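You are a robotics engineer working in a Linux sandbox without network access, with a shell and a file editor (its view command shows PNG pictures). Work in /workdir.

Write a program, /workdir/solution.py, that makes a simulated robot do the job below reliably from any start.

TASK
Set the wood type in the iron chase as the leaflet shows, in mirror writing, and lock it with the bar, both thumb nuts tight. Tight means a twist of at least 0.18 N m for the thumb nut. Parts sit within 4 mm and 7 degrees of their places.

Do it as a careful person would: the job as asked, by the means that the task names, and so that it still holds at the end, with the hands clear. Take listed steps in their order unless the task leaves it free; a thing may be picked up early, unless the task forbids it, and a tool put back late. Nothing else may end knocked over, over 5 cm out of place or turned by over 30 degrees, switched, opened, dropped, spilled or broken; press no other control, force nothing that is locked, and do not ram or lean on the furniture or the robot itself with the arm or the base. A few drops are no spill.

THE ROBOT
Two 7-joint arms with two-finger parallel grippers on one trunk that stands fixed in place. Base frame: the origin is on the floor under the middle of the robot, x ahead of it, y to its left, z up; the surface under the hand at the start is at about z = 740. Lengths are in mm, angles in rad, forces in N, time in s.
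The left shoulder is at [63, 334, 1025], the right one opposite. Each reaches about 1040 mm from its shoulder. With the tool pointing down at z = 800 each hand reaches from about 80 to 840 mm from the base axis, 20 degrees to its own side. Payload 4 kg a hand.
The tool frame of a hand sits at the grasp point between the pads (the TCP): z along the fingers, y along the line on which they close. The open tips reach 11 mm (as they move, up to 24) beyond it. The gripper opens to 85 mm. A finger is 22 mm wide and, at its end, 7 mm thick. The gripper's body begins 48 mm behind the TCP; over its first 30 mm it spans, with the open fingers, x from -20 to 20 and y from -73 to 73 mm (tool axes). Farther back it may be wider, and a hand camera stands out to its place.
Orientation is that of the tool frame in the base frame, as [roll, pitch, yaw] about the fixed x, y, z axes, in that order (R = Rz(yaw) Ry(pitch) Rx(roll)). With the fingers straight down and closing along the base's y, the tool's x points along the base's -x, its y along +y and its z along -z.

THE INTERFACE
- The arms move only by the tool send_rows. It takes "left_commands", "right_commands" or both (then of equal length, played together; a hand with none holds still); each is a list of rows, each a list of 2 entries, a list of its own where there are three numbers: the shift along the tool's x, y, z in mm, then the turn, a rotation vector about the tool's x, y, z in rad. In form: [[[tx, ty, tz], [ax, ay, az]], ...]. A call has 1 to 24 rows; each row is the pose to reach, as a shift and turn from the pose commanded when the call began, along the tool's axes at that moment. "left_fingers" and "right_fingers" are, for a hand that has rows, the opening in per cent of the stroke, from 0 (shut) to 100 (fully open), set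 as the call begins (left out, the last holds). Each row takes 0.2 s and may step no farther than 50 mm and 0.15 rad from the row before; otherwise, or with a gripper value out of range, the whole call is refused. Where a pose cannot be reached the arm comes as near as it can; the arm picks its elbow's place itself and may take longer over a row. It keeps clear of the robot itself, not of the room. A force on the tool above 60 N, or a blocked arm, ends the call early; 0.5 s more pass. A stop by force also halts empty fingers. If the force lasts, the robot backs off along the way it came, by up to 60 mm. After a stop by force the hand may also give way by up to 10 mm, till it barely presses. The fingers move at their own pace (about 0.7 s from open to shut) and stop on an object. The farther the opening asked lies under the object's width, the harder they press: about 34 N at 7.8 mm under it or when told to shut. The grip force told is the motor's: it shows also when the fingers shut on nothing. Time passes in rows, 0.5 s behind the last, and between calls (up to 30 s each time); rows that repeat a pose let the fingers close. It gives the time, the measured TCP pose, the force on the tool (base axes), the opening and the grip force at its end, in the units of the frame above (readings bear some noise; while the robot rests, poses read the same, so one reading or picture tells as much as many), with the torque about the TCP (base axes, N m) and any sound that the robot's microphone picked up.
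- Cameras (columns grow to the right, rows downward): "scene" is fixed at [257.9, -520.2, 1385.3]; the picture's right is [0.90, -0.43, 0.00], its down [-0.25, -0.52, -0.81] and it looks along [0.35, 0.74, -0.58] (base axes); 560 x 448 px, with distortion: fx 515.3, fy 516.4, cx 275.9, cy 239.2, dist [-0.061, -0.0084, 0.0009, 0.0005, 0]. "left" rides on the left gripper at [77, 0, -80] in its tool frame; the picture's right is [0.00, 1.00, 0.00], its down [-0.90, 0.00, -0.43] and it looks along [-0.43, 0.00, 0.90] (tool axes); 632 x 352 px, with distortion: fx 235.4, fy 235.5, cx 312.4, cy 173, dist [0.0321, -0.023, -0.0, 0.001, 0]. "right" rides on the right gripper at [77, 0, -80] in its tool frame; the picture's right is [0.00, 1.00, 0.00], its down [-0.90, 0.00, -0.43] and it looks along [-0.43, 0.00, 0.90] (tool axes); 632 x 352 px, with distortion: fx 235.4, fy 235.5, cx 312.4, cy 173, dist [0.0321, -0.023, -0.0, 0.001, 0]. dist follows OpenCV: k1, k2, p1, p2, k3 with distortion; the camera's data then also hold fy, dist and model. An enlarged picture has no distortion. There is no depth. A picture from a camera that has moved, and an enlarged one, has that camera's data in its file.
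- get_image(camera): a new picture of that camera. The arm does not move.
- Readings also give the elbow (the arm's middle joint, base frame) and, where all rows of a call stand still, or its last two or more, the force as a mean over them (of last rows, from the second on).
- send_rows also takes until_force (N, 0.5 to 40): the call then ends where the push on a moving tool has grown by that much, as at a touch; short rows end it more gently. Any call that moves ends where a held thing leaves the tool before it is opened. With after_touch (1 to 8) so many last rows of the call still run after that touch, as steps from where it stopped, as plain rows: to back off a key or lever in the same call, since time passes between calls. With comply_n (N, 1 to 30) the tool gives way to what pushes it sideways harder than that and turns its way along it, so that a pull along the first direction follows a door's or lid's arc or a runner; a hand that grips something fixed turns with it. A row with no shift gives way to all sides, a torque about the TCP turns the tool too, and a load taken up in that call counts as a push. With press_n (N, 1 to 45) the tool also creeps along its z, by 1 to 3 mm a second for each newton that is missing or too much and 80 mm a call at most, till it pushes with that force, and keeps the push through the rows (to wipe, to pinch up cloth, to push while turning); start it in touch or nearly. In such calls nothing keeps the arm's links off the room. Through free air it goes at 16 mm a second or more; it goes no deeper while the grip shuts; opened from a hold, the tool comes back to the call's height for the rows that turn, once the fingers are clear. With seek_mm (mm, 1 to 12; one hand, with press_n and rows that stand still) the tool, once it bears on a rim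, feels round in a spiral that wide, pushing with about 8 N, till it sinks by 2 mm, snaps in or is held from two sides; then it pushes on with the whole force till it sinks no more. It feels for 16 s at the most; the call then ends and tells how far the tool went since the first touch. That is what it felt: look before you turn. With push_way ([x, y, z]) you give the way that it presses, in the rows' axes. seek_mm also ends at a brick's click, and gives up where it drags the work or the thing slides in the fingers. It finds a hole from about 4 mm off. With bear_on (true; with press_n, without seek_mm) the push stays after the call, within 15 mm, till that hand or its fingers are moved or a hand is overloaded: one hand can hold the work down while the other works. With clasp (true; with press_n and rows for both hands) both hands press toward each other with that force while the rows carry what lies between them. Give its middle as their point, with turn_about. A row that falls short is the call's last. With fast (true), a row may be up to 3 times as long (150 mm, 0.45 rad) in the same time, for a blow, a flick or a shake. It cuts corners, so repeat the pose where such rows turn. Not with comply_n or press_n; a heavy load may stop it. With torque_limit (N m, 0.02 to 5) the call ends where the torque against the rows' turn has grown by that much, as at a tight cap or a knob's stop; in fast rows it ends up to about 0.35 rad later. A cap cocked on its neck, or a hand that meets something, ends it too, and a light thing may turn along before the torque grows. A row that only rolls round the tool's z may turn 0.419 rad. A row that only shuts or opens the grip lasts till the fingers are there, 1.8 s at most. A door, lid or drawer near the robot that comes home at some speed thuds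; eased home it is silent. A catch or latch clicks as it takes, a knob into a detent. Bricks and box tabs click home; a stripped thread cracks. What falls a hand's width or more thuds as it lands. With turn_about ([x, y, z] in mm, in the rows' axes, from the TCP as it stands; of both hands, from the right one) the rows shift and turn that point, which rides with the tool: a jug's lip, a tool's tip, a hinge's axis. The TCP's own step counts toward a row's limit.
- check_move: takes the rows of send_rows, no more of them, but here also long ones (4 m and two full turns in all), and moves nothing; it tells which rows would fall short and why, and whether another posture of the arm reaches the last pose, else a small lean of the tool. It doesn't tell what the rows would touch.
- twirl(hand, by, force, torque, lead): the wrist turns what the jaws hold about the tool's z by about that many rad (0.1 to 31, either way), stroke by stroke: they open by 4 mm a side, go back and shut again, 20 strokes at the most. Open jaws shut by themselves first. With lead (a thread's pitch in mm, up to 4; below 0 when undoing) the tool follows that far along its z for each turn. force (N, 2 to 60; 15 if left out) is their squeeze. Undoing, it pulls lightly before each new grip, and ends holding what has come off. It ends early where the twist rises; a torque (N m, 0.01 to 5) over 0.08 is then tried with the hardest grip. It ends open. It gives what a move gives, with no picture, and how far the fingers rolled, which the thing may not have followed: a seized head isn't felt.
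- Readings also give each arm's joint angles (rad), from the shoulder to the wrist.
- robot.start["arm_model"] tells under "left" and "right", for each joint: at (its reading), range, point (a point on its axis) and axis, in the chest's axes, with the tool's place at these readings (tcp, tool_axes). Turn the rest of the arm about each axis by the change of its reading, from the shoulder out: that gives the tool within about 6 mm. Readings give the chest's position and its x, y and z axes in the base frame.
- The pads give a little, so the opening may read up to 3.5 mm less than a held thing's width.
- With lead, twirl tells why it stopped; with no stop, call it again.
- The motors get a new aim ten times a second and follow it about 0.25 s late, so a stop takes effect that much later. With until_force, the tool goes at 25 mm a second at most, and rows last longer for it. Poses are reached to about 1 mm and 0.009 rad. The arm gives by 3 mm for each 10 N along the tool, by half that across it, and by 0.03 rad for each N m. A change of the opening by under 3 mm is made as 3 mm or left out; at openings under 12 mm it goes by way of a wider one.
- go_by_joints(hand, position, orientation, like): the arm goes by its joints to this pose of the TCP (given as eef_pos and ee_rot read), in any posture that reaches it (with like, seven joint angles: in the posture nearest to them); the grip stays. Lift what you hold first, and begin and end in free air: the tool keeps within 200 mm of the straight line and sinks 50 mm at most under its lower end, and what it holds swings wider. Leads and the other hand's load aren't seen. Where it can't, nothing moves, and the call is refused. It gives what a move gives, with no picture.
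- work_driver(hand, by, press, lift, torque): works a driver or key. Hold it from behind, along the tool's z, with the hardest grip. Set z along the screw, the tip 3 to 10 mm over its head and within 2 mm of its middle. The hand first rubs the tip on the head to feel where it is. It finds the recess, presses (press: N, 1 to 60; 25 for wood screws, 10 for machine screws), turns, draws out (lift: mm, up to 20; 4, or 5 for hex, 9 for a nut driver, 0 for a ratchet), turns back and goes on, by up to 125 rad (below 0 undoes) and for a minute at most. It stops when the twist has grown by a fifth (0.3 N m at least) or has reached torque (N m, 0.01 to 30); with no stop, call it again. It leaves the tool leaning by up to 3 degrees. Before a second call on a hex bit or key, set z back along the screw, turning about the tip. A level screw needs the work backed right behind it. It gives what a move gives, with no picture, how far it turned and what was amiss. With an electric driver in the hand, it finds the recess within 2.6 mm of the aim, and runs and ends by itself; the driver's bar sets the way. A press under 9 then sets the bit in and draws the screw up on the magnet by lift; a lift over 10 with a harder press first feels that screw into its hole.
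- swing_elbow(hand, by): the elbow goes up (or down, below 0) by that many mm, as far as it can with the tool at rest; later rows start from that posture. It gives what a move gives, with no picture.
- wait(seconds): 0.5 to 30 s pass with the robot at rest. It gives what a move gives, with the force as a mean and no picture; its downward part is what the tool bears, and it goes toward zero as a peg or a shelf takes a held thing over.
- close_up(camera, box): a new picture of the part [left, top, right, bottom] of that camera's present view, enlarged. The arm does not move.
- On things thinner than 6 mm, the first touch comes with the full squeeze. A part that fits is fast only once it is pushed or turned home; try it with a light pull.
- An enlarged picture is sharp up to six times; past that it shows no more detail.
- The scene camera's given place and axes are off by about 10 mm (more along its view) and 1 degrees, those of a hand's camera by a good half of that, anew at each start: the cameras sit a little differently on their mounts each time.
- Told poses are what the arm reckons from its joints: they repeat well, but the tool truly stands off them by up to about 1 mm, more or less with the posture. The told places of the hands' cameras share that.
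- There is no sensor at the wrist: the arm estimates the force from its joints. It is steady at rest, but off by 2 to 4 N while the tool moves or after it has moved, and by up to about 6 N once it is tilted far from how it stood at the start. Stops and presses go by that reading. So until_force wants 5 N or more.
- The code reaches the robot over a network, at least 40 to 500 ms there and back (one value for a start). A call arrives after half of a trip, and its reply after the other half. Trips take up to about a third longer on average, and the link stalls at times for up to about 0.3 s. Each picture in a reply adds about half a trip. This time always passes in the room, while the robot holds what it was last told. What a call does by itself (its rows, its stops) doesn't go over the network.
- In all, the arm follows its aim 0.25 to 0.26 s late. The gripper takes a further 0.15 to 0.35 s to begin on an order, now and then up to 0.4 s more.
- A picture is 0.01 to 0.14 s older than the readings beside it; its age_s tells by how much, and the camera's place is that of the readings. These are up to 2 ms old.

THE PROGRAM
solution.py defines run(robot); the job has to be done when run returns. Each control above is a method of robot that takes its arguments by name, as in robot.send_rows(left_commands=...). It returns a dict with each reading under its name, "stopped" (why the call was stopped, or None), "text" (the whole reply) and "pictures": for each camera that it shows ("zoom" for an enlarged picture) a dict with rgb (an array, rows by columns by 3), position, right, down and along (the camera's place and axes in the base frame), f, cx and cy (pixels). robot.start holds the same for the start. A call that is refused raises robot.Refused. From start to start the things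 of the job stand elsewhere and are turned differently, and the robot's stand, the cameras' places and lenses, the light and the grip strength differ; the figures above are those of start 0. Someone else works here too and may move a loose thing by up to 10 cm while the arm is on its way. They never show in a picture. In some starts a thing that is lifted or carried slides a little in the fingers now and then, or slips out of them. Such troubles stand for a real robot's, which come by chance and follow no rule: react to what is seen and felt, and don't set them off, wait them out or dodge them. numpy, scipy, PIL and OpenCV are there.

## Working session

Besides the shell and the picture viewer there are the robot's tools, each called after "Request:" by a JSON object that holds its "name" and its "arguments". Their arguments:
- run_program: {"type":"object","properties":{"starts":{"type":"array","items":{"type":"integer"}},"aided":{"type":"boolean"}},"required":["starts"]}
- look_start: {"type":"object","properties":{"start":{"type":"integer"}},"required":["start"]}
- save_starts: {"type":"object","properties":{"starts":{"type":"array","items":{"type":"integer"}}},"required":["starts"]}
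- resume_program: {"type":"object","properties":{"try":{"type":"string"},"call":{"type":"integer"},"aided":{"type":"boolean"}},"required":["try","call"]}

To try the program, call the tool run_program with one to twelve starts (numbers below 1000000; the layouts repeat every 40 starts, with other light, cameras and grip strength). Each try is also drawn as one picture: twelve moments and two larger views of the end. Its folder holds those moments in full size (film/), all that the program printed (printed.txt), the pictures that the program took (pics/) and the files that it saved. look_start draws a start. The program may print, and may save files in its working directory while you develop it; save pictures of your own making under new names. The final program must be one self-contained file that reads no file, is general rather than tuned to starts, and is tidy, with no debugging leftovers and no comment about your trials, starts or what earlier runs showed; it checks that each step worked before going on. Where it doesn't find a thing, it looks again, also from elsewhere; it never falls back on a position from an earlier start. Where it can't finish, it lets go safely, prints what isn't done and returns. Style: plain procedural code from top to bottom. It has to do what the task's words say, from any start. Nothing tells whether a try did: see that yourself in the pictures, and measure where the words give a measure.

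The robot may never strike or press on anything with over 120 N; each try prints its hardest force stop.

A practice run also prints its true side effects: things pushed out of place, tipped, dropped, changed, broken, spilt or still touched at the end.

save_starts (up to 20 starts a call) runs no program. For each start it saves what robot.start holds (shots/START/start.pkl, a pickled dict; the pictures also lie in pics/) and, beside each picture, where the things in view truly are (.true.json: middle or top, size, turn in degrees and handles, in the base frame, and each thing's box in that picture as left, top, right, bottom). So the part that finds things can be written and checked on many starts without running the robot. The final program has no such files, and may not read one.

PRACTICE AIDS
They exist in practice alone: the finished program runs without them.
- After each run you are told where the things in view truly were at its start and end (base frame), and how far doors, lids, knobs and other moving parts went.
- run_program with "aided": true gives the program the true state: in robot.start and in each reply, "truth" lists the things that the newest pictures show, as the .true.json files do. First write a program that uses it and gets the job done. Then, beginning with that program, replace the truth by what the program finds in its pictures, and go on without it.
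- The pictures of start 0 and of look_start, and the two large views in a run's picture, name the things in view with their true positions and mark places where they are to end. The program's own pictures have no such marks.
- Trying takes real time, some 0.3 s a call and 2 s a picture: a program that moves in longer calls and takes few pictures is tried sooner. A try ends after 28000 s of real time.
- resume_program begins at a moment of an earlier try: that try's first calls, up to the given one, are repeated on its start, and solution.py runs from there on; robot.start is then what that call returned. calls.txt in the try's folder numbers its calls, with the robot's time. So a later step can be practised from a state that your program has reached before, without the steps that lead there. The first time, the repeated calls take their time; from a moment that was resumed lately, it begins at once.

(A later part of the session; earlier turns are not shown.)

```bash
cd /workdir; cat dev/p9.py
```

```text
# ---------------------------------------------------------------- picking up and putting down

TOUCH = 8                        # N


def forget(cell, part):
    cell.parts = [known for known in cell.parts if known is not part]


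def still_there(views, part):
    return fit_pose(part.name, views, part.pose, [1.5, 1.5, 1, 0, 0, 1], [3, 2])[1] > 0.3


def loose(cell, name):
    return [part for part in cell.parts if part.name == name and not part.in_place]


def find(cell, name):
    """The loose part of this name, or else a block that has yet to show its glyph. Looks again if there is none."""
    for offset in LOOKOUT_SHIFTS + [None]:
        found = loose(cell, name) or name in GLYPHS and loose(cell, "block")
        if found:
            return found[-1]
        if offset is not None:
            views = overview(cell, offset)
            cell.parts = [part for part in cell.parts if part.in_place or still_there(views, part)]
            survey(cell, views)
    raise Unfinished(f"a part cannot be found: {name}")


def holds(cell, job):
    return max(1.2, job.width - 4.5) < opening(cell, job.hand) < job.width + 4.5


def back_off(cell, hand):
    """Draw the open fingers out along their length."""
    move(cell, hand, cell.aim[hand] @ shift(-Z * 25), 12)


def let_go(cell, job):
    set_fingers(cell, job.hand, job.width + 2 * PLAY)
    back_off(cell, job.hand)


def grip(cell, part, job):
    """Look at a part once more and close the fingers on it. Tells whether it is between them."""
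    hand, tool = job.hand, job.source @ job.grasp @ job.skew
    use_hand(cell, hand)
    stopped = travel(cell, hand, shift(Z * 15) @ tool @ shift(-Z * 25), **fingers(hand, job.width + 2 * PLAY))
    forget(cell, part)
    view = take_view(cell, hand, part.pose[:3, 3], 1.2 if part.name == "bar" else 2.5)
    pose, match = fit_pose(part.name, [view], job.source, [3, 3, 0.5, 0.5, 0.5, 2], [3, 2.2, 1.5, 1.2])
    LOG("pick", part.name, hand, pose[:3, 3] - job.source[:3, 3], match=match, view=(view, part.name, pose))
    if stopped or match < 0.3:
        return False
    job.source, tool = pose, pose @ job.grasp @ job.skew
    move(cell, hand, tool @ shift(-Z * 25), 15)
    if move(cell, hand, tool, 3, until_force=TOUCH):
        LOG("pick touched", cell.reading[hand + "_wrist_force"], tool_pose(cell, hand)[:3, 3] - tool[:3, 3])
        back_off(cell, hand)
        return False
    set_fingers(cell, hand, 0)
    if not holds(cell, job):
        LOG("pick missed", opening(cell, hand))
        let_go(cell, job)
        return False
    return True


def pick(cell, part, job):
    """Grip a part and lift it. Tells whether it is in the hand."""
    if not grip(cell, part, job):
        return False
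    if move_by(cell, job.hand, Z * 10, 2.5, until_force=2 * TOUCH):
        let_go(cell, job)
        return False
    move_by(cell, job.hand, Z * 30, 10)
    return holds(cell, job)


def carry(cell, job, pose):
    """Bring the held part to a pose. Tells whether it got there in the hand."""
    load = corners(solids(job.name, inverse(job.grasp)))
    for _ in range(2):
        stopped = travel(cell, job.hand, pose @ job.grasp, load)
        if not stopped or not holds(cell, job):
            return holds(cell, job)
    return False


def touch_down(cell, hand):
    """Lower what is held just where it is."""
    move_by(cell, hand, Z * (TABLE - cell.aim[hand][2, 3]), 4, until_force=TOUCH)


def see_grip(cell, job):
    """Measure how the part sits in the fingers and correct the grasp. Gives the view, or None."""
    point = (tool_pose(cell, job.hand) @ inverse(job.grasp))[:3, 3]
    view = take_view(cell, job.hand, point, 1.2 if job.name == "bar" else 1.7)

    def fit(x, z, pitch):
        start = view.tool @ shift([x, 0, 20 + z]) @ turn(Y * pitch * DEG) @ shift(-Z * 20) @ inverse(job.grasp)
        return fit_pose(job.name, [view], start, [4, 0.6, 1.5, 0.6, 6, 0.6], [3, 2, 1.4, 1], view.tool)

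    pose, match = fit(0, 0, 0)
    if match < 0.6:
        slipped = max((fit(*slip) for slip in product((-5, 0, 5), (-4, 0, 4, 8), (-14, 0, 14))), key=lambda one: one[1])
        if slipped[1] > match + 0.15:
            pose, match = slipped
    LOG("grip", job.name, apply(inverse(view.tool), pose[:3, 3]) - inverse(job.grasp)[:3, 3], rotation_vector(inverse(view.tool) @ pose @ job.grasp) / DEG, match=match, view=(view, job.name, pose))
    if match < 0.3:
        return None
    job.grasp = inverse(pose) @ view.tool
    return without(view, [corners(solids(job.name, pose))])


def see_chase(cell, view):
    """Correct the chase's pose from a close view. Tells whether it is there."""
    view = without(view, shapes([part for part in cell.parts if part.name != "bar"]))
    view = without(view, [corners([solid]) for part in cell.parts if part.name == "bar"
                          for solid in solids("bar", part.pose)])
    chase, match = fit_pose("chase", [view], cell.chase, [2, 2, 0, 0, 0, 0.5], [3.5, 2.2, 1.4, 1])
    pushed = fit_pose("chase", [view], cell.chase, [8, 8, 0, 0, 0, 3], [10, 6, 3.5, 2.2, 1.4, 1])
    if pushed[1] > match + 0.15:
        chase, match = pushed
    LOG("chase", apply(inverse(cell.chase), chase[:3, 3]), wrap(heading(chase[:3, 0]) - heading(cell.chase[:3, 0])) / DEG, match=match, view=(view, "chase", chase))
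    if match > 0.3:
        furnish(cell, cell.board, cell.leaflet, chase)
    return match > 0.3


def put_down(cell, job, pose):
    """Put the held part on a free spot and see how it lies."""
    hand, stopped = job.hand, OUT_OF_REACH
    if carry(cell, job, shift(Z * 35) @ pose):
        see_grip(cell, job)
        stopped = (move(cell, hand, shift(Z * 30) @ pose @ job.grasp, 5)
                   or move(cell, hand, shift(Z * 8) @ pose @ job.grasp, 5, until_force=TOUCH)
                   or move(cell, hand, pose @ job.grasp, 1.5, until_force=TOUCH - 2))
    if stopped == OUT_OF_REACH and holds(cell, job):
        touch_down(cell, hand)
        pose = cell.aim[hand] @ inverse(job.grasp)
    let_go(cell, job)
    if job.name == "bar":
        inspect_bar(cell, pose)
    else:
        inspect(cell, pose[:3, 3])


def put_aside(cell, job):
    """Put the held part back where it came from, or on a free spot if that was on the chase."""
    pose = job.source
    if pose[2, 3] > cell.chase[2, 3]:
        spots = free_spots(cell, Record(name=job.name))
        if spots:
            pose = resting(job.name, turn(Z * heading(job.target[:3, 0])), spots[0], spots[0][2])
    put_down(cell, job, pose)


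# ---------------------------------------------------------------- setting parts on the chase

def lower(cell, job, pose):
    """Lower the held part to a pose till it meets something. Tells how far above the pose it stays."""
    tool = pose @ job.grasp
    move(cell, job.hand, shift(Z * (cell.aim[job.hand][2, 3] - tool[2, 3] - 2)) @ tool, 3)
    stopped = move(cell, job.hand, tool, 1.5, until_force=TOUCH)
    LOG("lower", tool_pose(cell, job.hand)[:3, 3] - tool[:3, 3], cell.reading[job.hand + "_wrist_force"], stopped)
    return tool_pose(cell, job.hand)[2, 3] - tool[2, 3]


def beside(cell, pose, offset):
    """A pose shifted along the chase's axes."""
    return shift(cell.chase[:3, :3] @ offset) @ pose


def seat_block(cell, job, goal):
    """Lower a block into its slot, short of its neighbour, and slide it home."""
    for across in (0, 0.7, -0.7, 1.4, -1.4):
        if lower(cell, job, beside(cell, goal, [-3.5, across, 0.6])) < 4:
            stopped = move_by(cell, job.hand, cell.chase[:3, 0] * 5.5, 0.8, until_force=TOUCH - 1)
            LOG("slide", apply(inverse(goal), (tool_pose(cell, job.hand) @ inverse(job.grasp))[:3, 3]), cell.reading[job.hand + "_wrist_force"], stopped)
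            return holds(cell, job)
        move_by(cell, job.hand, Z * 6, 3)
        if not holds(cell, job):
            break
    return False


def seat_bar(cell, job, goal):
    """Lower the bar over the studs and into the slots."""
    for x, y in ((0, 0), (-1, 0), (1, 0), (0, 1.2), (0, -1.2)):
        if lower(cell, job, beside(cell, goal, [x, y, -1])) < 5.5:
            return holds(cell, job)
        move(cell, job.hand, shift(Z * 15) @ goal @ job.grasp, 3)
        if not holds(cell, job):
            break
    return False


def seat_nut(cell, job, goal):
    """Set a nut on its stud and turn it till a light pull shows that the thread has taken."""
    hand = job.hand
    for x, y in ((0, 0), (1.2, 0), (-1.2, 0), (0, 1.2), (0, -1.2)):
        lower(cell, job, beside(cell, goal, [x, y, -2.5]))
        tool = tool_pose(cell, hand)
        screw(cell, hand, tool @ inverse(job.grasp), shift(-Z) @ tool, 90 * DEG)
        pressed = tool_pose(cell, hand)
        move_by(cell, hand, Z * (pressed[2, 3] - cell.aim[hand][2, 3] + 4), 1, until_force=TOUCH)
        risen = tool_pose(cell, hand)[2, 3] - pressed[2, 3]
        LOG("start", risen, opening(cell, hand), cell.reading[hand + "_wrist_force"])
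        if not holds(cell, job):
            break
        if risen < 1.8:
            move(cell, hand, pressed, 2)
            return True
        move(cell, hand, shift(Z * 8) @ goal @ job.grasp)
    return False


def sits_right(view, name, goal):
    """Whether a view shows a part of this name in its place."""
    goal = max(alike(name, goal), key=lambda pose: pose[0, 0])
    pose, match = fit_pose(name, [view], goal, [3, 3, 2, 3, 3, 3], [3, 2, 1.4, 1])
    error = inverse(goal) @ pose
    LOG("sits", name, error[:3, 3], rotation_vector(error) / DEG, match=match, view=(view, name, pose))
    if match < 0.3 or np.linalg.norm(error[:3, 3]) > 3 or np.linalg.norm(rotation_vector(error)) > 5 * DEG:
        return False
    return name not in GLYPHS or read_face([view], pose)[1] == name


def install(cell, job, place):
    """Put the held part in its place on the chase and check it. Tells whether it sits there."""
    name, hand, target = job.name, job.hand, inverse(cell.chase) @ job.target
    if not carry(cell, job, shift(Z * {"nut": 14, "bar": 26}.get(name, 28)) @ job.target):
        if holds(cell, job):
            put_aside(cell, job)
        return False
    view = see_grip(cell, job)
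    if view is None or not see_chase(cell, view):
        put_aside(cell, job)
        if view is not None:
            learn_bench(cell)
        return False
    seated = {"nut": seat_nut, "bar": seat_bar}.get(name, seat_block)(cell, job, cell.chase @ target)
    if not seated and holds(cell, job) and not move_by(cell, hand, Z * 30, 2, until_force=TOUCH):
        put_aside(cell, job)
        return False
    let_go(cell, job)
    goal = cell.chase @ place
    move_by(cell, hand, Z * 20, 10, **fingers(hand, 60))
    if not sits_right(take_view(cell, hand, goal[:3, 3], 1.2 if name == "bar" else 2), name, goal):
        views = close_views(cell, goal[:3, 3], 1.5 if name == "bar" else 3)
        if not any(sits_right(view, name, goal) for view in views):
            return False
    cell.parts.append(Record(name=name, pose=goal, in_place=True))
    return True


def clear_round(cell, part, pose, reach):
    """Move another loose part from within reach of a part in this pose to a free spot. Tells whether it tried."""
    boxes = solids(part.name, pose)
    others = [(gaps(corners(solids(other.name, other.pose)), boxes), other) for other in cell.parts
              if other is not part and not other.in_place]
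    for gap, other in sorted(others, key=lambda entry: entry[0]):
        job = gap < reach and (plan(cell, other, None) or plan(cell, other, None, ASKEW))
        if job:
            LOG("clear", other.name, gap)
            if pick(cell, other, job):
                put_down(cell, job, job.target)
            return True
    return False


def set_part(cell, name, place):
    """Bring a part to its place in the chase's frame, by way of free spots where one move won't do it."""
    cell.tried = []
    for _ in range(16):
        part = find(cell, name)
        goal = cell.chase @ place if part.name == name else None
        if goal is not None and clear_round(cell, part, goal, 6):
            continue
        job = plan(cell, part, goal) or plan(cell, part, goal, ASKEW)
        LOG("plan", name, part.name, part.pose[:3, 3], job and (job.hand, job.final, round(float(job.cost), 1), float(job.width), round(np.arccos(-(job.target @ job.grasp)[2, 2]) / DEG)))
        if job is None:
            if not clear_round(cell, part, part.pose, 45):
                forget(cell, part)
        elif not pick(cell, part, job):
            cell.tried.append(job.source @ job.grasp)
        elif not job.final:
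            cell.tried.append(job.target)
            put_down(cell, job, job.target)
        elif install(cell, job, place) or name == "nut" and see_nut(cell, place):
            return
        else:
            cell.tried.append(job.target @ job.grasp)
    raise Unfinished(f"a part would not go to its place: {name}")


# ---------------------------------------------------------------- the thumb nuts

THREAD_PITCH = 1.0
TIGHT, TWIST_LIMIT = 0.21, 0.5   # N m; the task asks for 0.18
FULL_STROKE = 150 * DEG


def room_to_turn(cell, hand, nut, tool, most):
    """How much of a clockwise turn about a nut the tool has room for, with the fingers open."""
    points, boxes, room = gripper_points(2 * NUT_RADIUS, PLAY), obstacles(cell), 0.0
    for angle in np.linspace(0, most, 16)[1:]:
        pose = about(nut, angle) @ tool
        if strain(hand, pose) == np.inf or gaps(apply(pose, points), boxes) < 0.5:
            break
        room = angle
    return room


def circle_nut(cell, hand, nut, tool, most, lead=0.0, **options):
    """Turn the tool from a pose about a nut's axis. Gives the pose on that path where it ended, and the angle."""
    def turned(angle):
        return shift(-Z * lead * angle / (2 * np.pi)) @ about(nut, angle) @ tool

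    room = room_to_turn(cell, hand, nut, tool, most)
    follow(cell, hand, [turned(angle) for angle in np.linspace(0, room, int(abs(room) / 0.13) + 2)[1:]], **options)
    angle = -rotation_vector(cell.aim[hand] @ inverse(tool))[2]
    return turned(angle), angle


def screw(cell, hand, nut, tool, most):
    return circle_nut(cell, hand, nut, tool, most, THREAD_PITCH, torque_limit=TWIST_LIMIT)


def bears_twist(cell, hand, nut, tool):
    """Try a nut with the wrist alone, which measures the twist well. The pads may slip, so three holds are tried."""
    for angle in (0, 15, 30):
        move(cell, hand, about(nut, angle * DEG) @ tool)
        stopped = command(cell, "twirl", hand=hand, by=0.35, lead=THREAD_PITCH, torque=TIGHT)["stopped"]
        LOG("twirl", angle, stopped and stopped[:60], [l for l in cell.reading["text"].split("\n") if "rolled" in l])
        cell.aim[hand] = tool_pose(cell, hand)
        if stopped:
            break
    move(cell, hand, tool)
    return "torque asked" in str(stopped)


def turns_left(cell, nut):
    return (nut[2, 3] - NUT_HEIGHT / 2 - cell.chase[2, 3] - PLATE[2]) / THREAD_PITCH


def run_down(cell, job):
    """Turn a gripped nut down stroke by stroke and let it go. Tells whether it bore the twist twice running."""
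    hand, nut, tool = job.hand, job.source, cell.aim[job.hand]
    left, firm = max(0, turns_left(cell, nut)), 0
    while firm < 2 and left > -1.8:
        set_fingers(cell, hand, 0)
        if not holds(cell, job):
            break
        tool, angle = screw(cell, hand, nut, tool, 20 * DEG if firm else FULL_STROKE)
        LOG("stroke", angle / DEG, left, cell.reading[hand + "_wrist_force"], cell.reading[hand + "_eef_pos"], opening(cell, hand), cell.reading[hand + "_finger_force"], bool(cell.reading["stopped"]))
        left -= max(angle, 30 * DEG) / (2 * np.pi)
        may_be_down = left < 0.8 or cell.reading["stopped"]
        set_fingers(cell, hand, job.width + 2 * PLAY)
        tool, _ = circle_nut(cell, hand, nut, tool, -20 * DEG if firm else -FULL_STROKE)
        if may_be_down:
            firm = (firm + 1) * bears_twist(cell, hand, nut, tool)
    let_go(cell, job)
    return firm == 2


def see_nut(cell, place):
    """Look at a stud from three sides and note the nut on it. Gives the nut, or None."""
    top = cell.chase @ place
    cell.parts = [part for part in cell.parts if np.linalg.norm(part.pose[:3, 3] - top[:3, 3]) > 15]
    views = close_views(cell, top[:3, 3], 3)
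    if len(views) < 2:
        return None
    poses = search("nut", views, top[:3, 3], [shift(-Z * depth) @ top for depth in range(7)], 10)
    nut = right_way_up(views, best_fit("nut", views, poses))
    LOG("see_nut", nut.pose[:3, 3] - top[:3, 3], np.arccos(nut.pose[2, 2]) / DEG, match=nut.match)
    if nut.match < 0.45 or not on_stud(cell, nut.pose):
        return None
    nut.pose, nut.in_place = shift(nut.pose[:3, 3]), True
    cell.parts.append(nut)
    return nut


def turning_job(cell, nut):
    """The hand and grasp that can turn a nut all the way down its stud, or None."""
    poses, down = alike("nut", nut.pose), shift(-Z * THREAD_PITCH * (turns_left(cell, nut.pose) + 1))
    costs = np.array([grasp_costs(cell, nut, pose) + grasp_costs(cell, nut, down @ pose, STROKE_TURN) for pose in poses])
    return cheapest(nut, list(product(poses, SQUARELY)), costs, poses, costs, True)


def tighten(cell, place):
    """Tighten the nut on a stud and see that it has come down on the bar."""
    twisted = False
    for _ in range(7):
        for view in look(cell, "left", cell.chase[:3, 3], Z * 200, 1.6):
            see_chase(cell, view)
        nut = see_nut(cell, place)
        if nut is None:
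            learn_bench(cell)
            if see_nut(cell, place) is None:
                set_part(cell, "nut", place)
                twisted = False
        elif twisted and turns_left(cell, nut.pose) < 1.8:
            return
        else:
            job = turning_job(cell, nut)
            LOG("turning", job and (job.hand, round(float(job.cost), 1), round(np.arccos(-(job.target @ job.grasp)[2, 2]) / DEG)))
            twisted = job and grip(cell, nut, job) and run_down(cell, job)
    raise Unfinished("a thumb nut would not tighten")


# ---------------------------------------------------------------- the job

BAR_PLACE = flat_pose([STUDS[0, 0], 0, PLATE[2] / 2], QUARTER)
NUT_PLACES = [shift(stud + Z * (NUT_HEIGHT / 2 - 1)) for stud in STUDS]      # on the tips of the studs


def block_place(name):
    """Where a block belongs: in its line, with no gap from the closed end on."""
    y, names = next((y, names) for y, names in LINES.items() if name in names)
    x = SLOT_LENGTH / 2 - sum(WIDTH[other] for other in names[:names.index(name)]) - WIDTH[name] / 2
    return shift([x, y, BLOCK_HEIGHT / 2 - SLOT_DEPTH])


def proofread(cell):
    """Look the set blocks over. Gives the names of those that no view shows in their places."""
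    doubtful = list(GLYPHS)
    outward = heading(cell.chase[:3, 3] - SHOULDER["left"])
    for offset in [Z * 200] + [direction(outward + angle * DEG) * 70 + Z * 200 for angle in (180, 90, -90)]:
        for view in look(cell, "left", cell.chase[:3, 3], offset, 1.6):
            see_chase(cell, view)
            doubtful = [name for name in doubtful if not sits_right(view, name, cell.chase @ block_place(name))]
        if not doubtful:
            break
    return doubtful


def set_type(cell):
    """Fill both lines. From a block that is not right on, its line is set anew."""
    for _ in range(3):
        for names in LINES.values():
            for name in names:
                if not is_set(cell, name):
                    set_part(cell, name, block_place(name))
        if not proofread(cell):
            return
        learn_bench(cell)
        wrong = proofread(cell)
        cell.parts = [part for part in cell.parts if part.name not in wrong]
        for names, part in product(LINES.values(), cell.parts):
            if part.name in names and set(names[:names.index(part.name)]) & set(wrong):
                part.in_place = False
    raise Unfinished("the type does not stay in its place")


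def lock(cell):
    if not is_set(cell, "bar"):
        set_part(cell, "bar", BAR_PLACE)
    for place in NUT_PLACES:     # a nut that has gone missing may have fallen on its stud
        if loose(cell, "nut") or not see_nut(cell, place):
            set_part(cell, "nut", place)
    for place in NUT_PLACES:
        tighten(cell, place)
        cell.tight += 1
    wrong = proofread(cell)
    if wrong:
        raise Unfinished("after locking, these blocks do not look right: " + ", ".join(wrong))


def withdraw(cell):
    """Set down what is still in the hand and take the hand away."""
    hand = cell.hand
    if cell.reading[hand + "_finger_force"] > 5 and opening(cell, hand) > 1.2:
        touch_down(cell, hand)
        set_fingers(cell, hand, opening(cell, hand) + 2 * PLAY)
        back_off(cell, hand)
    park(cell, hand)


def new_cell(robot):
    """All that is known of the robot and the bench."""
    cell = Record(robot=robot, reading=robot.start, hand="right", hands=list(SHOULDER), parts=[], tight=0)
    cell.tried = []              # poses of the tool or the part that have not led to the goal
    cell.wall = SHOULDER["left"][1] + 150      # till the bench has been seen
    cell.aim = {hand: tool_pose(cell, hand) for hand in SHOULDER}
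    cell.lens = {hand: robot.start["pictures"][hand] for hand in SHOULDER}
    cell.told_mount = {hand: inverse(cell.aim[hand]) @ camera_pose(cell.lens[hand]) for hand in SHOULDER}
    cell.mount = dict(cell.told_mount)
    cell.fixtures = [(shift([600, 0, TABLE - 50]), (2000, 2000, 200))]
    return cell


def run(robot):
    cell = new_cell(robot)
    try:
        views = learn_bench(cell)
        if calibrate(cell, "right") is None:
            cell.hands.remove("right")
        survey(cell, views)
        LOG("survey", cell.hands, [(p.name, round(p.match, 2)) for p in cell.parts])
        set_type(cell)
        lock(cell)
        print("The type is set and locked, both thumb nuts tight.")
    except (Unfinished, robot.Refused) as trouble:
        missing = [name for name in [*WIDTH, "bar"] if not is_set(cell, name)]
        print(f"Not finished: {trouble}. Not set: {', '.join(missing) or 'none'}. Nuts tight: {cell.tight} of 2.")
    withdraw(cell)
```

```bash
cd /workdir; sed -n '150,279p' runs/045_start94/log.txt | cut -c1-200; cat runs/045_start94/printed.txt | tail -5
```

```text
1139 chase [-0.4  -0.07  0.  ] -0.22 m0.91 #45
1145 lower [ 0.16 -0.54 -0.02] [-0.3, 0.3, 0.7] None  
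1147 slide [2.   0.28 0.5 ] [-0.8, 2.0, 2.1] None  
1151 sits U [0.42 0.21 0.78] [0.61 0.48 0.04] m0.61 #46
1151 == set_part green leaf call 628  
1151 plan green leaf green leaf [489.81 -36.87 760.59] ('left', False, 5.8, 23.5, 0)  
1163 pick green leaf left [0.42 0.08 0.29] m0.92 #47
1180 grip green leaf [0.48 0.46 0.47] [-0.    0.09  0.02] m0.79 #48
1198 note ('green leaf', array([408.9,  75.5, 751.6]), 0, 0.72) True  
1198 plan green leaf green leaf [408.88  75.48 751.56] ('left', True, 2.6, 26.0, 0)  
1203 pick green leaf left [0.5  0.02 0.06] m0.70 #49
1216 grip green leaf [ 1.5   0.37 -0.6 ] [ 0.22  0.81 -0.15] m0.85 #50
1216 chase [ 0.42 -0.38  0.  ] 0.19 m0.96 #51
1222 lower [0.54 0.28 0.09] [-1.5, 0.9, 0.1] None  
1224 slide [1.78 0.33 0.8 ] [-0.7, 1.1, -0.4] None  
1227 sits green leaf [0.84 0.34 1.47] [-0.06  0.53  0.27] m0.64 #52
1229 chase [-0.26 -0.1   0.  ] 0.05 m0.72 #53
1229 sits T [-0.  0.  0.] [ 0.  0. -0.] m0.00 #54
1229 sits H [-0.01 -0.18  0.07] [-0.66  0.53  0.05] m0.58 #55
1229 sits A [ 0.22 -0.1   0.6 ] [ 2.14 -0.85  0.11] m0.66 #56
1229 sits N [ 0.19 -0.52  0.05] [-1.89 -0.74 -0.11] m0.66 #57
1229 sits K [ 0.11 -0.    0.88] [ 1.3  -0.71 -0.23] m0.67 #58
1229 sits Y [ 0.16 -0.53  0.61] [-0.34 -0.99 -0.01] m0.69 #59
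1229 sits O [-0.31  0.57  0.2 ] [ 2.58  0.87 -0.21] m0.62 #60
1229 sits U [ 0.23 -0.43 -0.06] [-1.61 -0.16 -0.04] m0.60 #61
1229 sits red leaf [0. 0. 0.] [ 0.  0. -0.] m0.00 #62
1229 sits green leaf [ 0.68 -0.13  1.63] [-2.62 -1.01  0.17] m0.73 #63
1232 chase [0.18 0.38 0.  ] 0.06 m0.63 #64
1232 sits T [ 0.19 -0.24  0.16] [ 2.   -1.93  0.64] m0.54 #65
1232 sits H [ 0.09 -0.5   0.08] [-3.02  0.53  0.54] m0.51 #66
1232 sits Y [-0.22 -0.43  0.25] [ 1.02 -0.26  0.32] m0.44 #67
1232 sits red leaf [-0.74 -0.1   0.87] [2.75 0.27 0.45] m0.52 #68
1237 chase [ 0.36 -0.84  0.  ] -0.01 m0.54 #69
1237 sits red leaf [ 0.07 -0.54  0.16] [-1.11 -1.99 -0.19] m0.56 #70
1237 == set_part bar call 676  
1237 plan bar bar [505.67 159.84 761.33] ('left', True, 2.9, 42.0, 0)  
1242 pick bar left [0.49 0.52 0.21] m0.66 #71
1255 EVENT test drop at [633.7, 217.4, 849.3]  
1282 surveying 705  
1298 inspect_bar [578. 212. 758.] [589.37 215.43 780.29] 0.58  
1298 note ('bar', array([589.4, 215.4, 780.3]), 70, 0.58) True  
1331 bore 0.89 0.26  
1331 note ('nut', array([751.5, 228.1, 757.9]), 1, 0.81) True  
1342 bore 0.83 0.26  
1342 note ('nut', array([615.6, 336.1, 757.6]), 1, 0.72) True  
1342 plan bar bar [589.37 215.43 780.29] ('left', False, 11.7, 42.0, 30)  
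1354 pick bar left [0.6  0.63 0.03] m0.52 #72
1370 grip bar [0.98 0.06 1.16] [ 0.02  0.56 -0.1 ] m0.60 #73
1384 inspect_bar [410.  75. 758.] [414.31  74.77 752.52] 0.66  
1384 note ('bar', array([414.3,  74.8, 752.5]), 1, 0.66) True  
1384 plan bar bar [414.31  74.77 752.52] ('left', True, 2.9, 42.0, 0)  
1395 pick bar left [ 0.67  0.7  -0.2 ] m0.71 #74
1410 grip bar [0.78 0.19 1.01] [ 0.05 -0.24  0.04] m0.62 #75
1410 chase [0.34 0.6  0.  ] -0.00 m0.73 #76
1415 lower [0.73 0.17 1.78] [0.0, 2.1, 1.1] None  
1419 sits bar [-0.37 -0.14  1.03] [-2.72  0.1   0.11] m0.57 #77
1419 == set_part nut call 766  
1419 plan nut nut [615.63 336.06 757.65] ('left', True, 2.6, 25.6, 0)  
1426 pick nut left [ 0.01  0.16 -0.18] m0.80 #78
1437 grip nut [0.25 0.54 0.41] [ 0.1  2.2 -0. ] m0.79 #79
1437 chase [ 0.   -0.46  0.  ] -0.00 m0.86 #80
1441 lower [0.8  0.04 3.13] [1.2, 1.6, 1.0] stopped in row 9 (left hand): the force on the tool changed by as much as was asked; the commanded pose now lies on the row's line, as far along as the tool
1446 start 0.00 23.60 [-1.9, 1.2, -2.8]  
1451 sits nut [ 0.72  1.57 -0.06] [0.44 0.27 0.07] m0.84 #81
1451 == set_part nut call 786  
1451 plan nut nut [751.5  228.08 757.92] ('left', True, 3.0, 25.6, 10)  
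1459 pick nut left [ 0.39  0.02 -0.1 ] m0.78 #82
1470 EVENT test drop at [637.4, 220.7, 850.2]  
1478 bore 0.40 0.42  
1478 see_nut [-0.84 -0.34 -4.49] 3.31 m0.16 
1506 surveying 823  
1522 bore 0.80 0.43  
1522 note ('nut', array([735.1, 239.8, 761.1]), 91, 0.71) True  
1522 plan nut nut [735.14 239.8  761.09] None  
1556 surveying 850  
1576 bore 0.82 0.45  
1576 note ('nut', array([735.1, 239.5, 761. ]), 91, 0.7) True  
1576 plan nut nut [735.06 239.54 761.  ] None  
1609 surveying 877  
1624 bore 0.86 0.45  
1624 note ('nut', array([735.4, 239.7, 761.6]), 91, 0.69) True  
1624 plan nut nut [735.35 239.65 761.56] None  
1655 surveying 903  
1670 bore 0.81 0.46  
1670 note ('nut', array([735. , 239.4, 761.1]), 91, 0.66) True  
1670 plan nut nut [734.97 239.39 761.12] None  
1698 surveying 927  
1712 bore 0.79 0.34  
1712 note ('nut', array([735. , 239.4, 760.9]), 91, 0.72) True  
1712 plan nut nut [734.97 239.44 760.9 ] None  
1740 surveying 952  
1755 bore 0.84 0.38  
1755 note ('nut', array([734.9, 239.5, 761.2]), 91, 0.72) True  
1755 plan nut nut [734.89 239.47 761.16] None  
1783 surveying 979  
1799 bore 0.79 0.31  
1799 note ('nut', array([735. , 239.5, 761.2]), 91, 0.7) True  
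1799 plan nut nut [735.01 239.46 761.15] None  
1827 surveying 1005  
1843 bore 0.81 0.38  
1843 note ('nut', array([735. , 239.5, 761.2]), 91, 0.71) True  
1843 plan nut nut [735.03 239.51 761.24] None  
1870 surveying 1029  
1886 bore 0.83 0.40  
1886 note ('nut', array([734.9, 239.5, 761.2]), 91, 0.7) True  
1886 plan nut nut [734.94 239.49 761.19] None  
1915 surveying 1054  
1931 bore 0.80 0.38  
1931 note ('nut', array([735.1, 239.7, 760.7]), 91, 0.73) True  
1931 plan nut nut [735.08 239.71 760.68] None  
1960 surveying 1080  
1974 bore 0.81 0.44  
1974 note ('nut', array([735.1, 239.4, 761.1]), 91, 0.7) True  
1974 plan nut nut [735.05 239.37 761.08] None  
2001 surveying 1104  
2014 bore 0.81 0.41  
2014 note ('nut', array([735.1, 239.5, 761.1]), 91, 0.69) True  
2014 plan nut nut [735.1  239.53 761.09] None  
2043 surveying 1129  
2058 bore 0.74 0.42  
2058 note ('nut', array([735.1, 239.6, 761.5]), 91, 0.71) True  
2058 plan nut nut [735.09 239.63 761.5 ] None  
2089 surveying 1156  
2105 bore 0.82 0.38  
2105 note ('nut', array([735.1, 239.6, 761.2]), 91, 0.71) True  
2105 plan nut nut [735.1  239.56 761.21] None  
2136 surveying 1183  
2153 bore 0.86 0.43  
2153 note ('nut', array([735.1, 239.5, 761.4]), 91, 0.65) True  
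2153 plan nut nut [735.1  239.52 761.45] None  
Not finished: a part would not go to its place: nut. Not set: none. Nuts tight: 0 of 2.
```

```bash
cd /workdir; cat dev/p7.py; cat dev/x_drop.py dev/x_res.py dev/x_cfg.py dev/x_cfg2.py dev/log.py
```

```text
# ---------------------------------------------------------------- recognising the parts

def tilted(angles):
    """Turns that tip the z axis by each of these angles, in directions all round."""
    return [turn(direction(way) * angle * DEG) for angle in angles
            for way in np.linspace(0, 2 * np.pi, int(max(1, 28 * np.sin(angle * DEG))), endpoint=False)]


def yawed(attitudes, span, step):
    return [turn(Z * yaw * DEG) @ attitude for attitude in attitudes for yaw in np.arange(0, span, step)]


QUARTER = np.pi / 2
FACE_UP = [np.eye(4), turn(X * QUARTER), turn(-X * QUARTER), turn(Y * QUARTER), turn(-Y * QUARTER), turn(X * np.pi)]
CUBE_TURNS = [turn(Z * QUARTER * k) for k in range(4)]
LYING = {"block": yawed(FACE_UP[:1], 180, 10) + yawed(FACE_UP[1:2], 90, 10), "nut": tilted([0, 90, 110, 180])}
LEANING = {"block": [tilt @ flat for tilt in tilted([0, 12, 24, 36, 47]) for flat in LYING["block"]],
           "nut": tilted(range(0, 181, 15))}
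PERCH_HEIGHTS = np.array([0, PLATE[2] + 1, BLOCK_HEIGHT + RELIEF - SLOT_DEPTH])      # above the chase's top
BAR_ROLLS = [0, 25, -25, 65, -65, 95, -95, 115, -115, 180]


def glyph_pattern(name):
    """A block's face as it is drawn by flatten, two pixels to the mm; the raised part is dark."""
    canvas = np.full((52 * 4, 44 * 4), 255, np.uint8)
    cv2.fillPoly(canvas, [np.int32((np.array(outline) + (11, 13)) * 8) for outline in GLYPHS[name]], 0)
    return cv2.GaussianBlur(cv2.resize(canvas, (44, 52), interpolation=cv2.INTER_AREA).astype(np.float32), (0, 0), 0.8)


PATTERNS = {name: glyph_pattern(name)[2:-2, 2:-2] for name in GLYPHS}


def resting(name, attitude, point, height):
    """The pose of a part that stands on a surface of this height."""
    return shift([point[0], point[1], height - apply(attitude, corners(SOLIDS[name]))[:, 2].min()]) @ attitude


def floor_heights(cell, point, reach):
    """The heights of the surfaces within reach of a point."""
    heights = set()
    for x, y in product(np.linspace(-reach, reach, 5), repeat=2):
        board, chase = [abs(apply(inverse(pose), point + [x, y, 0])) for pose in (cell.board, cell.chase)]
        in_slot = chase[0] < SLOT_LENGTH / 2 and abs(chase[1] - SLOT_Y) < SLOT_WIDTH / 2
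        heights.add(cell.chase[2, 3] - SLOT_DEPTH * in_slot if max(chase[:2]) < CHASE[0] / 2
                    else TABLE + BOARD[2] * all(board[:2] < BOARD[:2] / 2))
    return sorted(heights)


def edge_maps(view, point, half):
    """How strongly the view shows an edge near each mm round a point, for eight ways across the edge."""
    flat = np.log(flatten(view, shift(point), (half, half), 1) + 25)
    slope_x, slope_y = [np.nan_to_num(cv2.Sobel(flat, -1, i, 1 - i) / 4) for i in (1, 0)]
    strengths = np.array([np.linalg.norm(slope_x * np.cos(a) + slope_y * np.sin(a), axis=2)
                          for a in np.arange(8) * np.pi / 8], np.float32)
    strengths = np.clip(strengths - np.roll(strengths, 4, axis=0), 0, None)
    return np.array([cv2.GaussianBlur(layer / (layer + 0.15), (0, 0), 0.8) for layer in strengths])


def search(name, views, point, poses, window, most=5):
    """Slide each pose over the edges in the views. Gives the best few at their best places."""
    half = window + int(np.linalg.norm(corners(SOLIDS[name]), axis=1).max() * 1.3) + 15
    windows = [sliding_window_view(edge_maps(view, point, half), (2 * window + 1,) * 2, axis=(1, 2)) for view in views]
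    results = []
    for pose in poses:
        total, count = 0, 0
        for view, cut in zip(views, windows):
            edges, eye = visible_edges(name, view, inverse(view.camera) @ pose)[0], view.camera[:3, 3]
            rays = apply(pose, [edges[:, :3], edges[:, :3] + edges[:, 3:6]]) - eye
            start, end = (eye - point + rays * (point[2] - eye[2]) / rays[..., 2:])[..., :2]
            ways = np.round(heading((end - start).T) / np.pi * 8 + 4).astype(int) % 8
            x, y = np.clip(np.round(start).astype(int) + half - window, 0, 2 * (half - window)).T
            total, count = total + cut[ways, y, x].sum(axis=0), count + len(x)
        _, score, _, place = cv2.minMaxLoc(total / count)
        results.append((score, shift(np.r_[np.array(place) - window, 0]) @ pose))
    return [pose for _, pose in sorted(results, key=lambda result: -result[0])[:most]]


def best_fit(name, views, poses):
    fits = [fit_pose(name, views, pose, [6, 6, 3, 8, 8, 8], [3, 2.2, 1.5, 1.2]) for pose in poses]
    return Record(name=name, **dict(zip(("pose", "match"), max(fits, key=lambda fit: fit[1]))))


def facing(view, pose):
    """How squarely the view looks at the top of a pose."""
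    return unit(view.camera[:3, 3] - pose[:3, 3]) @ pose[:3, 2]


def read_face(views, pose):
    """The glyph that the top of a block in this pose is most like: (likeness, name, its offset on the face)."""
    view = max(views, key=lambda view: facing(view, pose))
    face = flatten(view, pose @ shift(Z * (BLOCK_HEIGHT / 2 + RELIEF * 0.7)), (12.25, 14.25), 0.5)
    if facing(view, pose) < 0.45 or not np.isfinite(face).all():
        return 0.0, "block", np.zeros(3)
    shade = np.log(face[..., :2] + 15).sum(axis=2)
    red, green = face[24:34, 20:30, :2].mean(axis=(0, 1))
    readings = []
    for name in set(GLYPHS) - {"green leaf" if red > 1.2 * green else "red leaf"}:
        _, likeness, _, corner = cv2.minMaxLoc(cv2.matchTemplate(shade, PATTERNS[name], cv2.TM_CCOEFF_NORMED))
        readings.append((likeness * min(1, shade.std() / 0.2), name, np.r_[np.array(corner) / 2 - 2.5, 0]))
    return max(readings, key=lambda reading: reading[0])


def fit_named(name, views, pose):
    """Fit a named block from about this pose, also tipped a little or set level, and higher or lower."""
    point, attitude = pose[:3, 3], shift(-pose[:3, 3]) @ pose
    top = max(((attitude @ face)[:3, 2] for face in FACE_UP), key=lambda normal: normal[2])
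    poses = [shift(point + Z * rise) @ turn(Z * yaw * DEG) @ tilt @ attitude for rise, yaw, tilt
             in product(range(-6, 7, 2), (-5, 0, 5), tilted([0, 12]) + [turn(swing(top, Z))])]
    return best_fit(name, views, [pose] + search(name, views, point, poses, 8, 2))


def read_block(views, block):
    """Look for a glyph on every face of a block. Gives the named block, or None."""
    poses = [block.pose @ face @ quarter for face in FACE_UP for quarter in CUBE_TURNS]
    readings = sorted(((read_face(views, pose), pose) for pose in poses), key=lambda reading: -reading[0][0])
    named = [fit_named(name, views, pose @ shift(offset)) for (likeness, name, offset), pose in readings[:3]
             if likeness > 0.5]
    for part in named:
        likeness, name, _ = read_face(views, part.pose)
        part.likeness = likeness * (name == part.name)
    named = [part for part in named if part.likeness > 0.7 and part.match > 0.8 * block.match]
    return max(named, key=lambda part: part.likeness, default=None)


def oddness(cell, views):
    """A map of how much each spot differs from the bare table, board or chase."""
    grid = np.dstack(np.meshgrid(*[np.arange(-half, half + 1, MAP_SCALE) for half in MAP_HALF], [0])) + MAP_MIDDLE
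    board, chase = [abs(apply(inverse(pose), grid))[..., :2] for pose in (cell.board, cell.chase)]
    x, y, _ = apply(inverse(cell.board), grid).transpose(2, 0, 1)
    on_table = (gaps(grid[:, :, None] + Z * (TABLE + 4), cell.fixtures[1:]) > 5.5) & (x > 14 - TABLE_EDGE)
    on_table &= y > -BOARD[1] / 2 - np.where(abs(x) < BOARD[0] / 2, 0, 110)
    on_board = (board < BOARD[:2] / 2 - 5).all(axis=2) & (chase.max(axis=2) > CHASE[0] / 2 + 9)
    on_chase = chase.max(axis=2) < CHASE[0] / 2 - 6
    in_slots = (chase[..., 0] < SLOT_LENGTH / 2 + 4) & (abs(chase[..., 1] - SLOT_Y) < SLOT_WIDTH / 2 + 4)
    depth, width, slant = LEAFLET_SIZE
    leaflet = apply(cell.leaflet @ turn(Y * LEAFLET_LEAN), list(product([0], (-width, 8), (0, slant))))
    layers = []
    for view in views:
        low, high = [map_layers([without(view, [leaflet])], z)[0] for z in (TABLE + 10, cell.chase[2, 3] + 3)]
        layer = np.full(on_table.shape, np.nan)
        table = on_table & np.isfinite(low).all(axis=2)
        if table.any():
            nearest = distance_transform_edt(~table, return_indices=True)[1]
            wood = np.uint8(np.log1p(low[tuple(nearest)] / 25) * 100)
            layer[table] = np.linalg.norm(np.float32(wood) - cv2.medianBlur(wood, 33), axis=2)[table] / 100
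        for surface, cue in ((on_board, -1.3 * blueness(low)), (on_chase, -1.3 * blueness(high)),
                             (on_chase & ~in_slots, 0.4 * np.log(high[..., 2] + 25))):
            seen = surface & np.isfinite(cue)
            if seen.any():
                layer[seen] = np.fmax(layer[seen], cue[seen] - np.median(cue[seen]))
        layers.append(np.clip(layer - 0.05, 0, 0.35))
    return blend(layers)


def smoothed(odd, kernel):
    """Weighted means over a map with holes."""
    weight = cv2.filter2D(np.float32(np.isfinite(odd)), -1, kernel, borderType=cv2.BORDER_CONSTANT)
    return cv2.filter2D(np.nan_to_num(odd), -1, kernel, borderType=cv2.BORDER_CONSTANT) / np.maximum(weight, 0.7 * kernel.sum())


def erase(odd, points, margin):
    outline = cv2.convexHull(np.int32(np.round((points[:, :2] - MAP_CORNER) / MAP_SCALE)))
    cv2.fillConvexPoly(odd, outline, 0)
    cv2.polylines(odd, [outline], True, 0, int(2 * margin / MAP_SCALE))


def oddest(odd, length, yaws):
    """The place and way where a stripe of this length lies on the oddest ground: (how odd, pose)."""
    reach = int(length / 2 / MAP_SCALE) + 9
    grid = np.dstack(np.meshgrid(*[np.arange(-reach, reach + 1) * MAP_SCALE] * 2))
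    options = []
    for yaw in yaws:
        x, y = abs(grid @ turn(Z * yaw)[:2, :2]).transpose(2, 0, 1)
        kernel = np.exp(-(np.maximum(x - length / 2, 0) ** 2 + y ** 2) / (2 * 7.5 ** 2))
        _, score, _, pixel = cv2.minMaxLoc(smoothed(odd, np.float32(kernel)))
        options.append((score, flat_pose(map_point(pixel, TABLE + 15), yaw)))
    return max(options, key=lambda option: option[0])


def right_way_up(views, nut):
    """A nut's head looks the same from both sides; where its bore opens tells which is up."""
    flipped = nut.pose @ shift(Z * (NUT_HEIGHT - HEAD_HEIGHT)) @ turn(X * np.pi)
    this, other = [fit_pose("bore", views, pose, [1, 1, 1, 0, 0, 0], [1.5, 1.2])[1] for pose in (nut.pose, flipped)]
    LOG("bore", this, other)
    return best_fit("nut", views, [flipped]) if other > this + 0.2 else nut


def identify(views, point, heights, known):
    """The block or nut that close views seem to show near a point, on or between surfaces of these heights."""
    bare = [without(view, shapes(known)) for view in views]
    for attitudes, levels, most in ((LYING, heights, 5), (LEANING, np.arange(heights[0], heights[-1] + 5, 4), 20)):
        poses = {name: [resting(name, attitude, point, level) for attitude in attitudes[name] for level in levels]
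                 for name in attitudes}
        block, nut = [best_fit(name, views, search(name, bare, point, poses[name], 22, most)) for name in poses]
        named = read_block(views, block)
        part = named if named and named.match > nut.match else max(block, nut, key=lambda fit: fit.match)
        if part.match > 0.6:
            break
    return right_way_up(views, part) if part is nut else part


def name_block(cell, views, block):
    """Look at the sides of a block that shows no glyph. If none is seen, its z is set to the likeliest face."""
    sides = [block.pose @ face for face in FACE_UP if abs((block.pose @ face)[2, 2]) < 0.7]
    for side in sides:
        views = views + look(cell, "left", side[:3, 3], unit(side[:3, 2] * [1, 1, 0]) * 160 + Z * 160, 3.6)
        named = read_block(views, block)
        if named:
            return named
    hidden = min(sides, key=lambda side: max(facing(view, side) for view in views))
    if max(facing(view, hidden) for view in views) > 0.5:
        hidden = min((block.pose @ face for face in FACE_UP), key=lambda face: face[2, 2])
    long_axis = block.pose[:3, 1]
    block.pose = max((hidden @ quarter for quarter in CUBE_TURNS), key=lambda pose: pose[:3, 1] @ long_axis)
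    return block


def close_views(cell, point, zoom, distance=200):
    """Up to three views of a point, from the first sides that the arm can get to."""
    toward, views = heading(SHOULDER["left"] - point), []
    first, *others = [direction(toward + angle * DEG) * 0.6 + Z * 0.88 for angle in (-70, 70, 125, -125, 180)]
    for way in [first, Z] + others:
        if len(views) < 3:
            views += look(cell, "left", point, way * distance, zoom)
    return views


def note(cell, part):
    """Add a part to those known, in place of an older sighting. Tells whether it is news: not inside another thing."""
    if gaps(part.pose[None, :3, 3], obstacles(cell)) < -2.5:
        return False
    if part.name not in ("nut", "block"):
        cell.parts = [known for known in cell.parts if known.name != part.name]
    if part.name == "nut":       # round as it is, its y axis is taken level
        axis = part.pose[:3, 2]
        part.pose = flat_pose(part.pose[:3, 3], heading(axis)) @ turn(Y * np.arctan2(np.hypot(*axis[:2]), axis[2]))
    part.in_place = False
    cell.parts.append(part)
    return True


def on_stud(cell, pose):
    """Whether a nut in this pose stands upright on a stud, over the bar."""
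    off = np.linalg.norm((apply(cell.chase, STUDS) - pose[:3, 3])[:, :2], axis=1).min()
    return is_set(cell, "bar") and off < 7 and pose[2, 2] > np.cos(10 * DEG)


def inspect(cell, point, perched=False):
    """Look closely for a loose block or nut near a point and note it. A perched one lies on or among set parts."""
    heights = cell.chase[2, 3] + PERCH_HEIGHTS if perched else floor_heights(cell, point, 30)
    point = np.r_[point[:2], (heights if perched else floor_heights(cell, point, 15))[-1] + 10]
    views = close_views(cell, point, 3)
    if len(views) < 2:
        return False
    part = identify(views, point, heights, [] if perched else cell.parts)
    if part.match < (0.6 if perched else 0.36 if part.name in GLYPHS else 0.44) or on_stud(cell, part.pose):
        return False
    return note(cell, name_block(cell, views, part) if part.name == "block" else part)


def fit_bar(cell, views, point, along):
    """The bar as close views show it near a point, lying about this way."""
    heights = floor_heights(cell, point, 80)
    if cell.chase[2, 3] in heights and any(part.in_place for part in cell.parts):
        heights.append(cell.chase[2, 3] + PERCH_HEIGHTS[-1])
    attitudes = [turn(Z * (along + yaw * DEG)) @ turn(Y * pitch * DEG) @ turn(X * roll * DEG)
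                 for yaw, pitch, roll in product(range(-9, 10, 3), range(-16, 17, 4), BAR_ROLLS)]
    poses = [resting("bar", attitude, point, height) for height in heights for attitude in attitudes]
    first = best_fit("bar", views, search("bar", views, point, poses, 25)).pose
    slid = [first @ shift(X * way) for way in range(-60, 61, 3)]
    return best_fit("bar", views, [first] + search("bar", views, first[:3, 3], slid, 4))


def inspect_bar(cell, pose):
    """Look closely for the bar near a pose, again if it lies off the middle of the views, and note it."""
    for _ in range(3):
        point = np.r_[pose[:2, 3], TABLE + 18]
        views = close_views(cell, point, 1.8, 250)
        if len(views) < 2:
            return False
        bar = fit_bar(cell, views, point, heading(pose[:3, 0]))
        LOG("inspect_bar", point, bar.pose[:3, 3], bar.match)
        pose = bar.pose
        if bar.match < 0.18 or np.linalg.norm(pose[:2, 3] - point[:2]) < 15:
            break
    return bar.match > 0.32 and note(cell, bar)


def count(cell, names):
    return sum(part.name in names for part in cell.parts)


def small_parts_known(cell):
    return count(cell, ["block", *GLYPHS]) >= len(GLYPHS) and count(cell, ["nut"]) >= len(STUDS)


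def survey(cell, views):
    """Inspect what stands out in the overview and is not yet known, until all parts are."""
    odd = oddness(cell, views)
    for _ in range(4):
        for shape in shapes(cell.parts):
            erase(odd, shape, 9)
        score, stripe = oddest(odd, 150, np.arange(0, 180, 3) * DEG)
        if count(cell, ["bar"]) or score < 0.1 or inspect_bar(cell, stripe):
            break
        erase(odd, corners([(stripe, PLATE)]), 5)
    odd = oddness(cell, views)
    for _ in range(30):
        for shape in shapes(cell.parts):
            erase(odd, shape, 9)
        score, spot = oddest(odd, 0, [0])
        if score < 0.11 or small_parts_known(cell):
            break
        if not inspect(cell, spot[:3, 3]):
            erase(odd, corners([(spot, (12, 12, 12))]), 9)
    for y, x in product((0, -40, 40), (55, 18, -18, -55)):
        if any(part.in_place for part in cell.parts) and not small_parts_known(cell):
            inspect(cell, apply(cell.chase, [x, y, 0]), perched=True)


_RNG = np.random.default_rng(int('0' + _os.getcwd().partition('start')[2]) + DROP_SEED)
_ARMED = [False]; _DROPS = {}
_follow = follow
def follow(cell, hand, poses, **options):
    if not _ARMED[0]:
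        return _follow(cell, hand, poses, **options)
    _ARMED[0] = False
    k = int(_RNG.integers(0, max(1, len(poses) - 3)))
    stopped = _follow(cell, hand, poses[:k], **options)
    stopped = stopped or _follow(cell, hand, poses[k:k + 4], **fingers(hand, 85))
    LOG('EVENT test drop at', cell.reading[hand + '_eef_pos'])
    return 'the held thing left the tool'
_carry = carry
def carry(cell, job, pose):
    kind = job.name if job.name in ('nut', 'bar') else 'block'
    if _DROPS.get(kind, 0) < DROP_MOST[kind] and _RNG.random() < DROP_CHANCE[kind] and job.final:
        _DROPS[kind] = _DROPS.get(kind, 0) + 1
        _ARMED[0] = True
    return _carry(cell, job, pose)


def run(robot):
    state, views = pickle.load(open(RESUME, 'rb'))
    cell = Record(robot=robot, reading=robot.start, **state)
    for hand in SHOULDER:
        cell.aim[hand] = tool_pose(cell, hand)
    _CALLS[0] = int(RESUME[-8:-4]); _CELL[0] = cell
    try:
        set_type(cell)
        if RESUME_LOCK: lock(cell)
        print('done')
    except Unfinished as e:
        print(e)
    withdraw(cell)

DROP_SEED = 300
DROP_MOST = dict(block=4, bar=1, nut=2)
DROP_CHANCE = dict(block=0.3, bar=1, nut=0.7)

RESUME = {'69': '/workdir/runs/041_start69/survey0504.pkl', '81': '/workdir/runs/041_start81/survey0468.pkl'}.get(_os.getcwd().partition('start')[2]); RESUME_LOCK = False


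import pickle, time as _time, os as _os
np.set_printoptions(precision=2, suppress=True, linewidth=200)
_N = [0]; _CELL = [None]; _LOGF = [None]; _CALLS = [0]
_command = command
def command(cell, control, **arguments):
    _CELL[0] = cell
    try:
        r = _command(cell, control, **arguments)
    except cell.robot.Refused as e:
        _CALLS[0] += 1
        LOG('EVENT refused', control, str(e)[:150]); raise
    _CALLS[0] += 1
    extra = [l for l in r['text'].split('\n') if 'sound' in l or 'thud' in l or 'heard' in l]
    if OUT_OF_REACH in r['text'] and control != 'swing_elbow': LOG('EVENT', [l for l in r['text'].split('\n') if OUT_OF_REACH in l][0][40:])
    if control == 'go_by_joints' and np.linalg.norm(np.array(r[arguments['hand'] + '_eef_pos']) - arguments['position']) > 3: LOG('EVENT joints off', r['text'][:200])
    if r['stopped'] and not ('until_force' in arguments or 'torque_limit' in arguments or control == 'twirl') or extra or 'left the tool' in str(r['stopped']):
        LOG('EVENT', control, r['stopped'], extra)
    return r
_take_view = take_view
def take_view(cell, *a):
    _CALLS[0] += 1
    return _take_view(cell, *a)
def _pack(v):
    ok = np.isfinite(v.image).all(axis=2)
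    return dict(vars(v), image=cv2.imencode('.png', np.dstack([np.clip(np.nan_to_num(v.image) + .5, 0, 255), ok * 255]).astype(np.uint8))[1])
def LOG(*a, match=None, view=None):
    if _LOGF[0] is None: _LOGF[0] = open('log.txt', 'w')
    tag = ''
    if view is not None:
        v, name, pose = view
        pickle.dump((_pack(v), name, pose), open('v%03d.pkl' % _N[0], 'wb'))
        tag = '#%d' % _N[0]; _N[0] += 1
    t = _CELL[0].reading['time'] if _CELL[0] else 0
    print('%.0f' % t, *[('%.2f' % x if isinstance(x, float) else x) for x in a], '' if match is None else 'm%.2f' % match, tag, file=_LOGF[0], flush=True)
def _state(cell):
    return {k: v for k, v in vars(cell).items() if k not in ('robot', 'reading')}
_note = note
def note(cell, part):
    r = _note(cell, part)
    LOG('note', part and (part.name, part.pose[:3, 3].round(1), round(np.arccos(min(1, part.pose[2, 2])) / DEG), round(part.match, 2)), r)
    return r
_identify = identify
def identify(views, point, heights, known):
    r = _identify(views, point, heights, known)
    pickle.dump((_state(_CELL[0]), [_pack(v) for v in views], point), open('id%04d.pkl' % _CALLS[0], 'wb'))
    if r is None or r.match < 0.55: LOG('identify', _CALLS[0], point, r and (r.name, r.match))
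    return r
_survey = survey
def survey(cell, views):
    pickle.dump((_state(cell), [_pack(v) for v in views]), open('survey%04d.pkl' % _CALLS[0], 'wb'))
    LOG('surveying', _CALLS[0])
    return _survey(cell, views)
def _dumping(f):
    def g(cell, *a):
        pickle.dump(_state(cell), open('cell%04d.pkl' % _CALLS[0], 'wb'))
        LOG('==', f.__name__, a[0] if a and isinstance(a[0], str) else '', 'call', _CALLS[0])
        return f(cell, *a)
    return g
set_part, tighten, learn_bench = _dumping(set_part), _dumping(tighten), _dumping(learn_bench)
def resumed(robot, path):
    cell = Record(robot=robot, reading=robot.start, **pickle.load(open(path, 'rb')))
    _CALLS[0] = int(path[-8:-4]); _CELL[0] = cell
    return cell
_command2 = command
_TRACE = open('trace.txt', 'w') if 'runs' in _os.getcwd() else None
def command(cell, control, **arguments):
    r = _command2(cell, control, **arguments)
    if _TRACE:
        h = cell.hand
        print(_CALLS[0], control, '%.1f' % r['time'], h, r[h + '_eef_pos'], r[h + '_ee_rot'], r[h + '_joint angles'], r[h + '_elbow'], r[h + '_wrist_force'], r[h + '_gripper_width'], file=_TRACE, flush=True)
    if control == 'swing_elbow' or r['left_elbow'][1] > cell.wall - 55: LOG('elbow', control, r['left_elbow'], r['left_joint angles'][2])
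    return r
```

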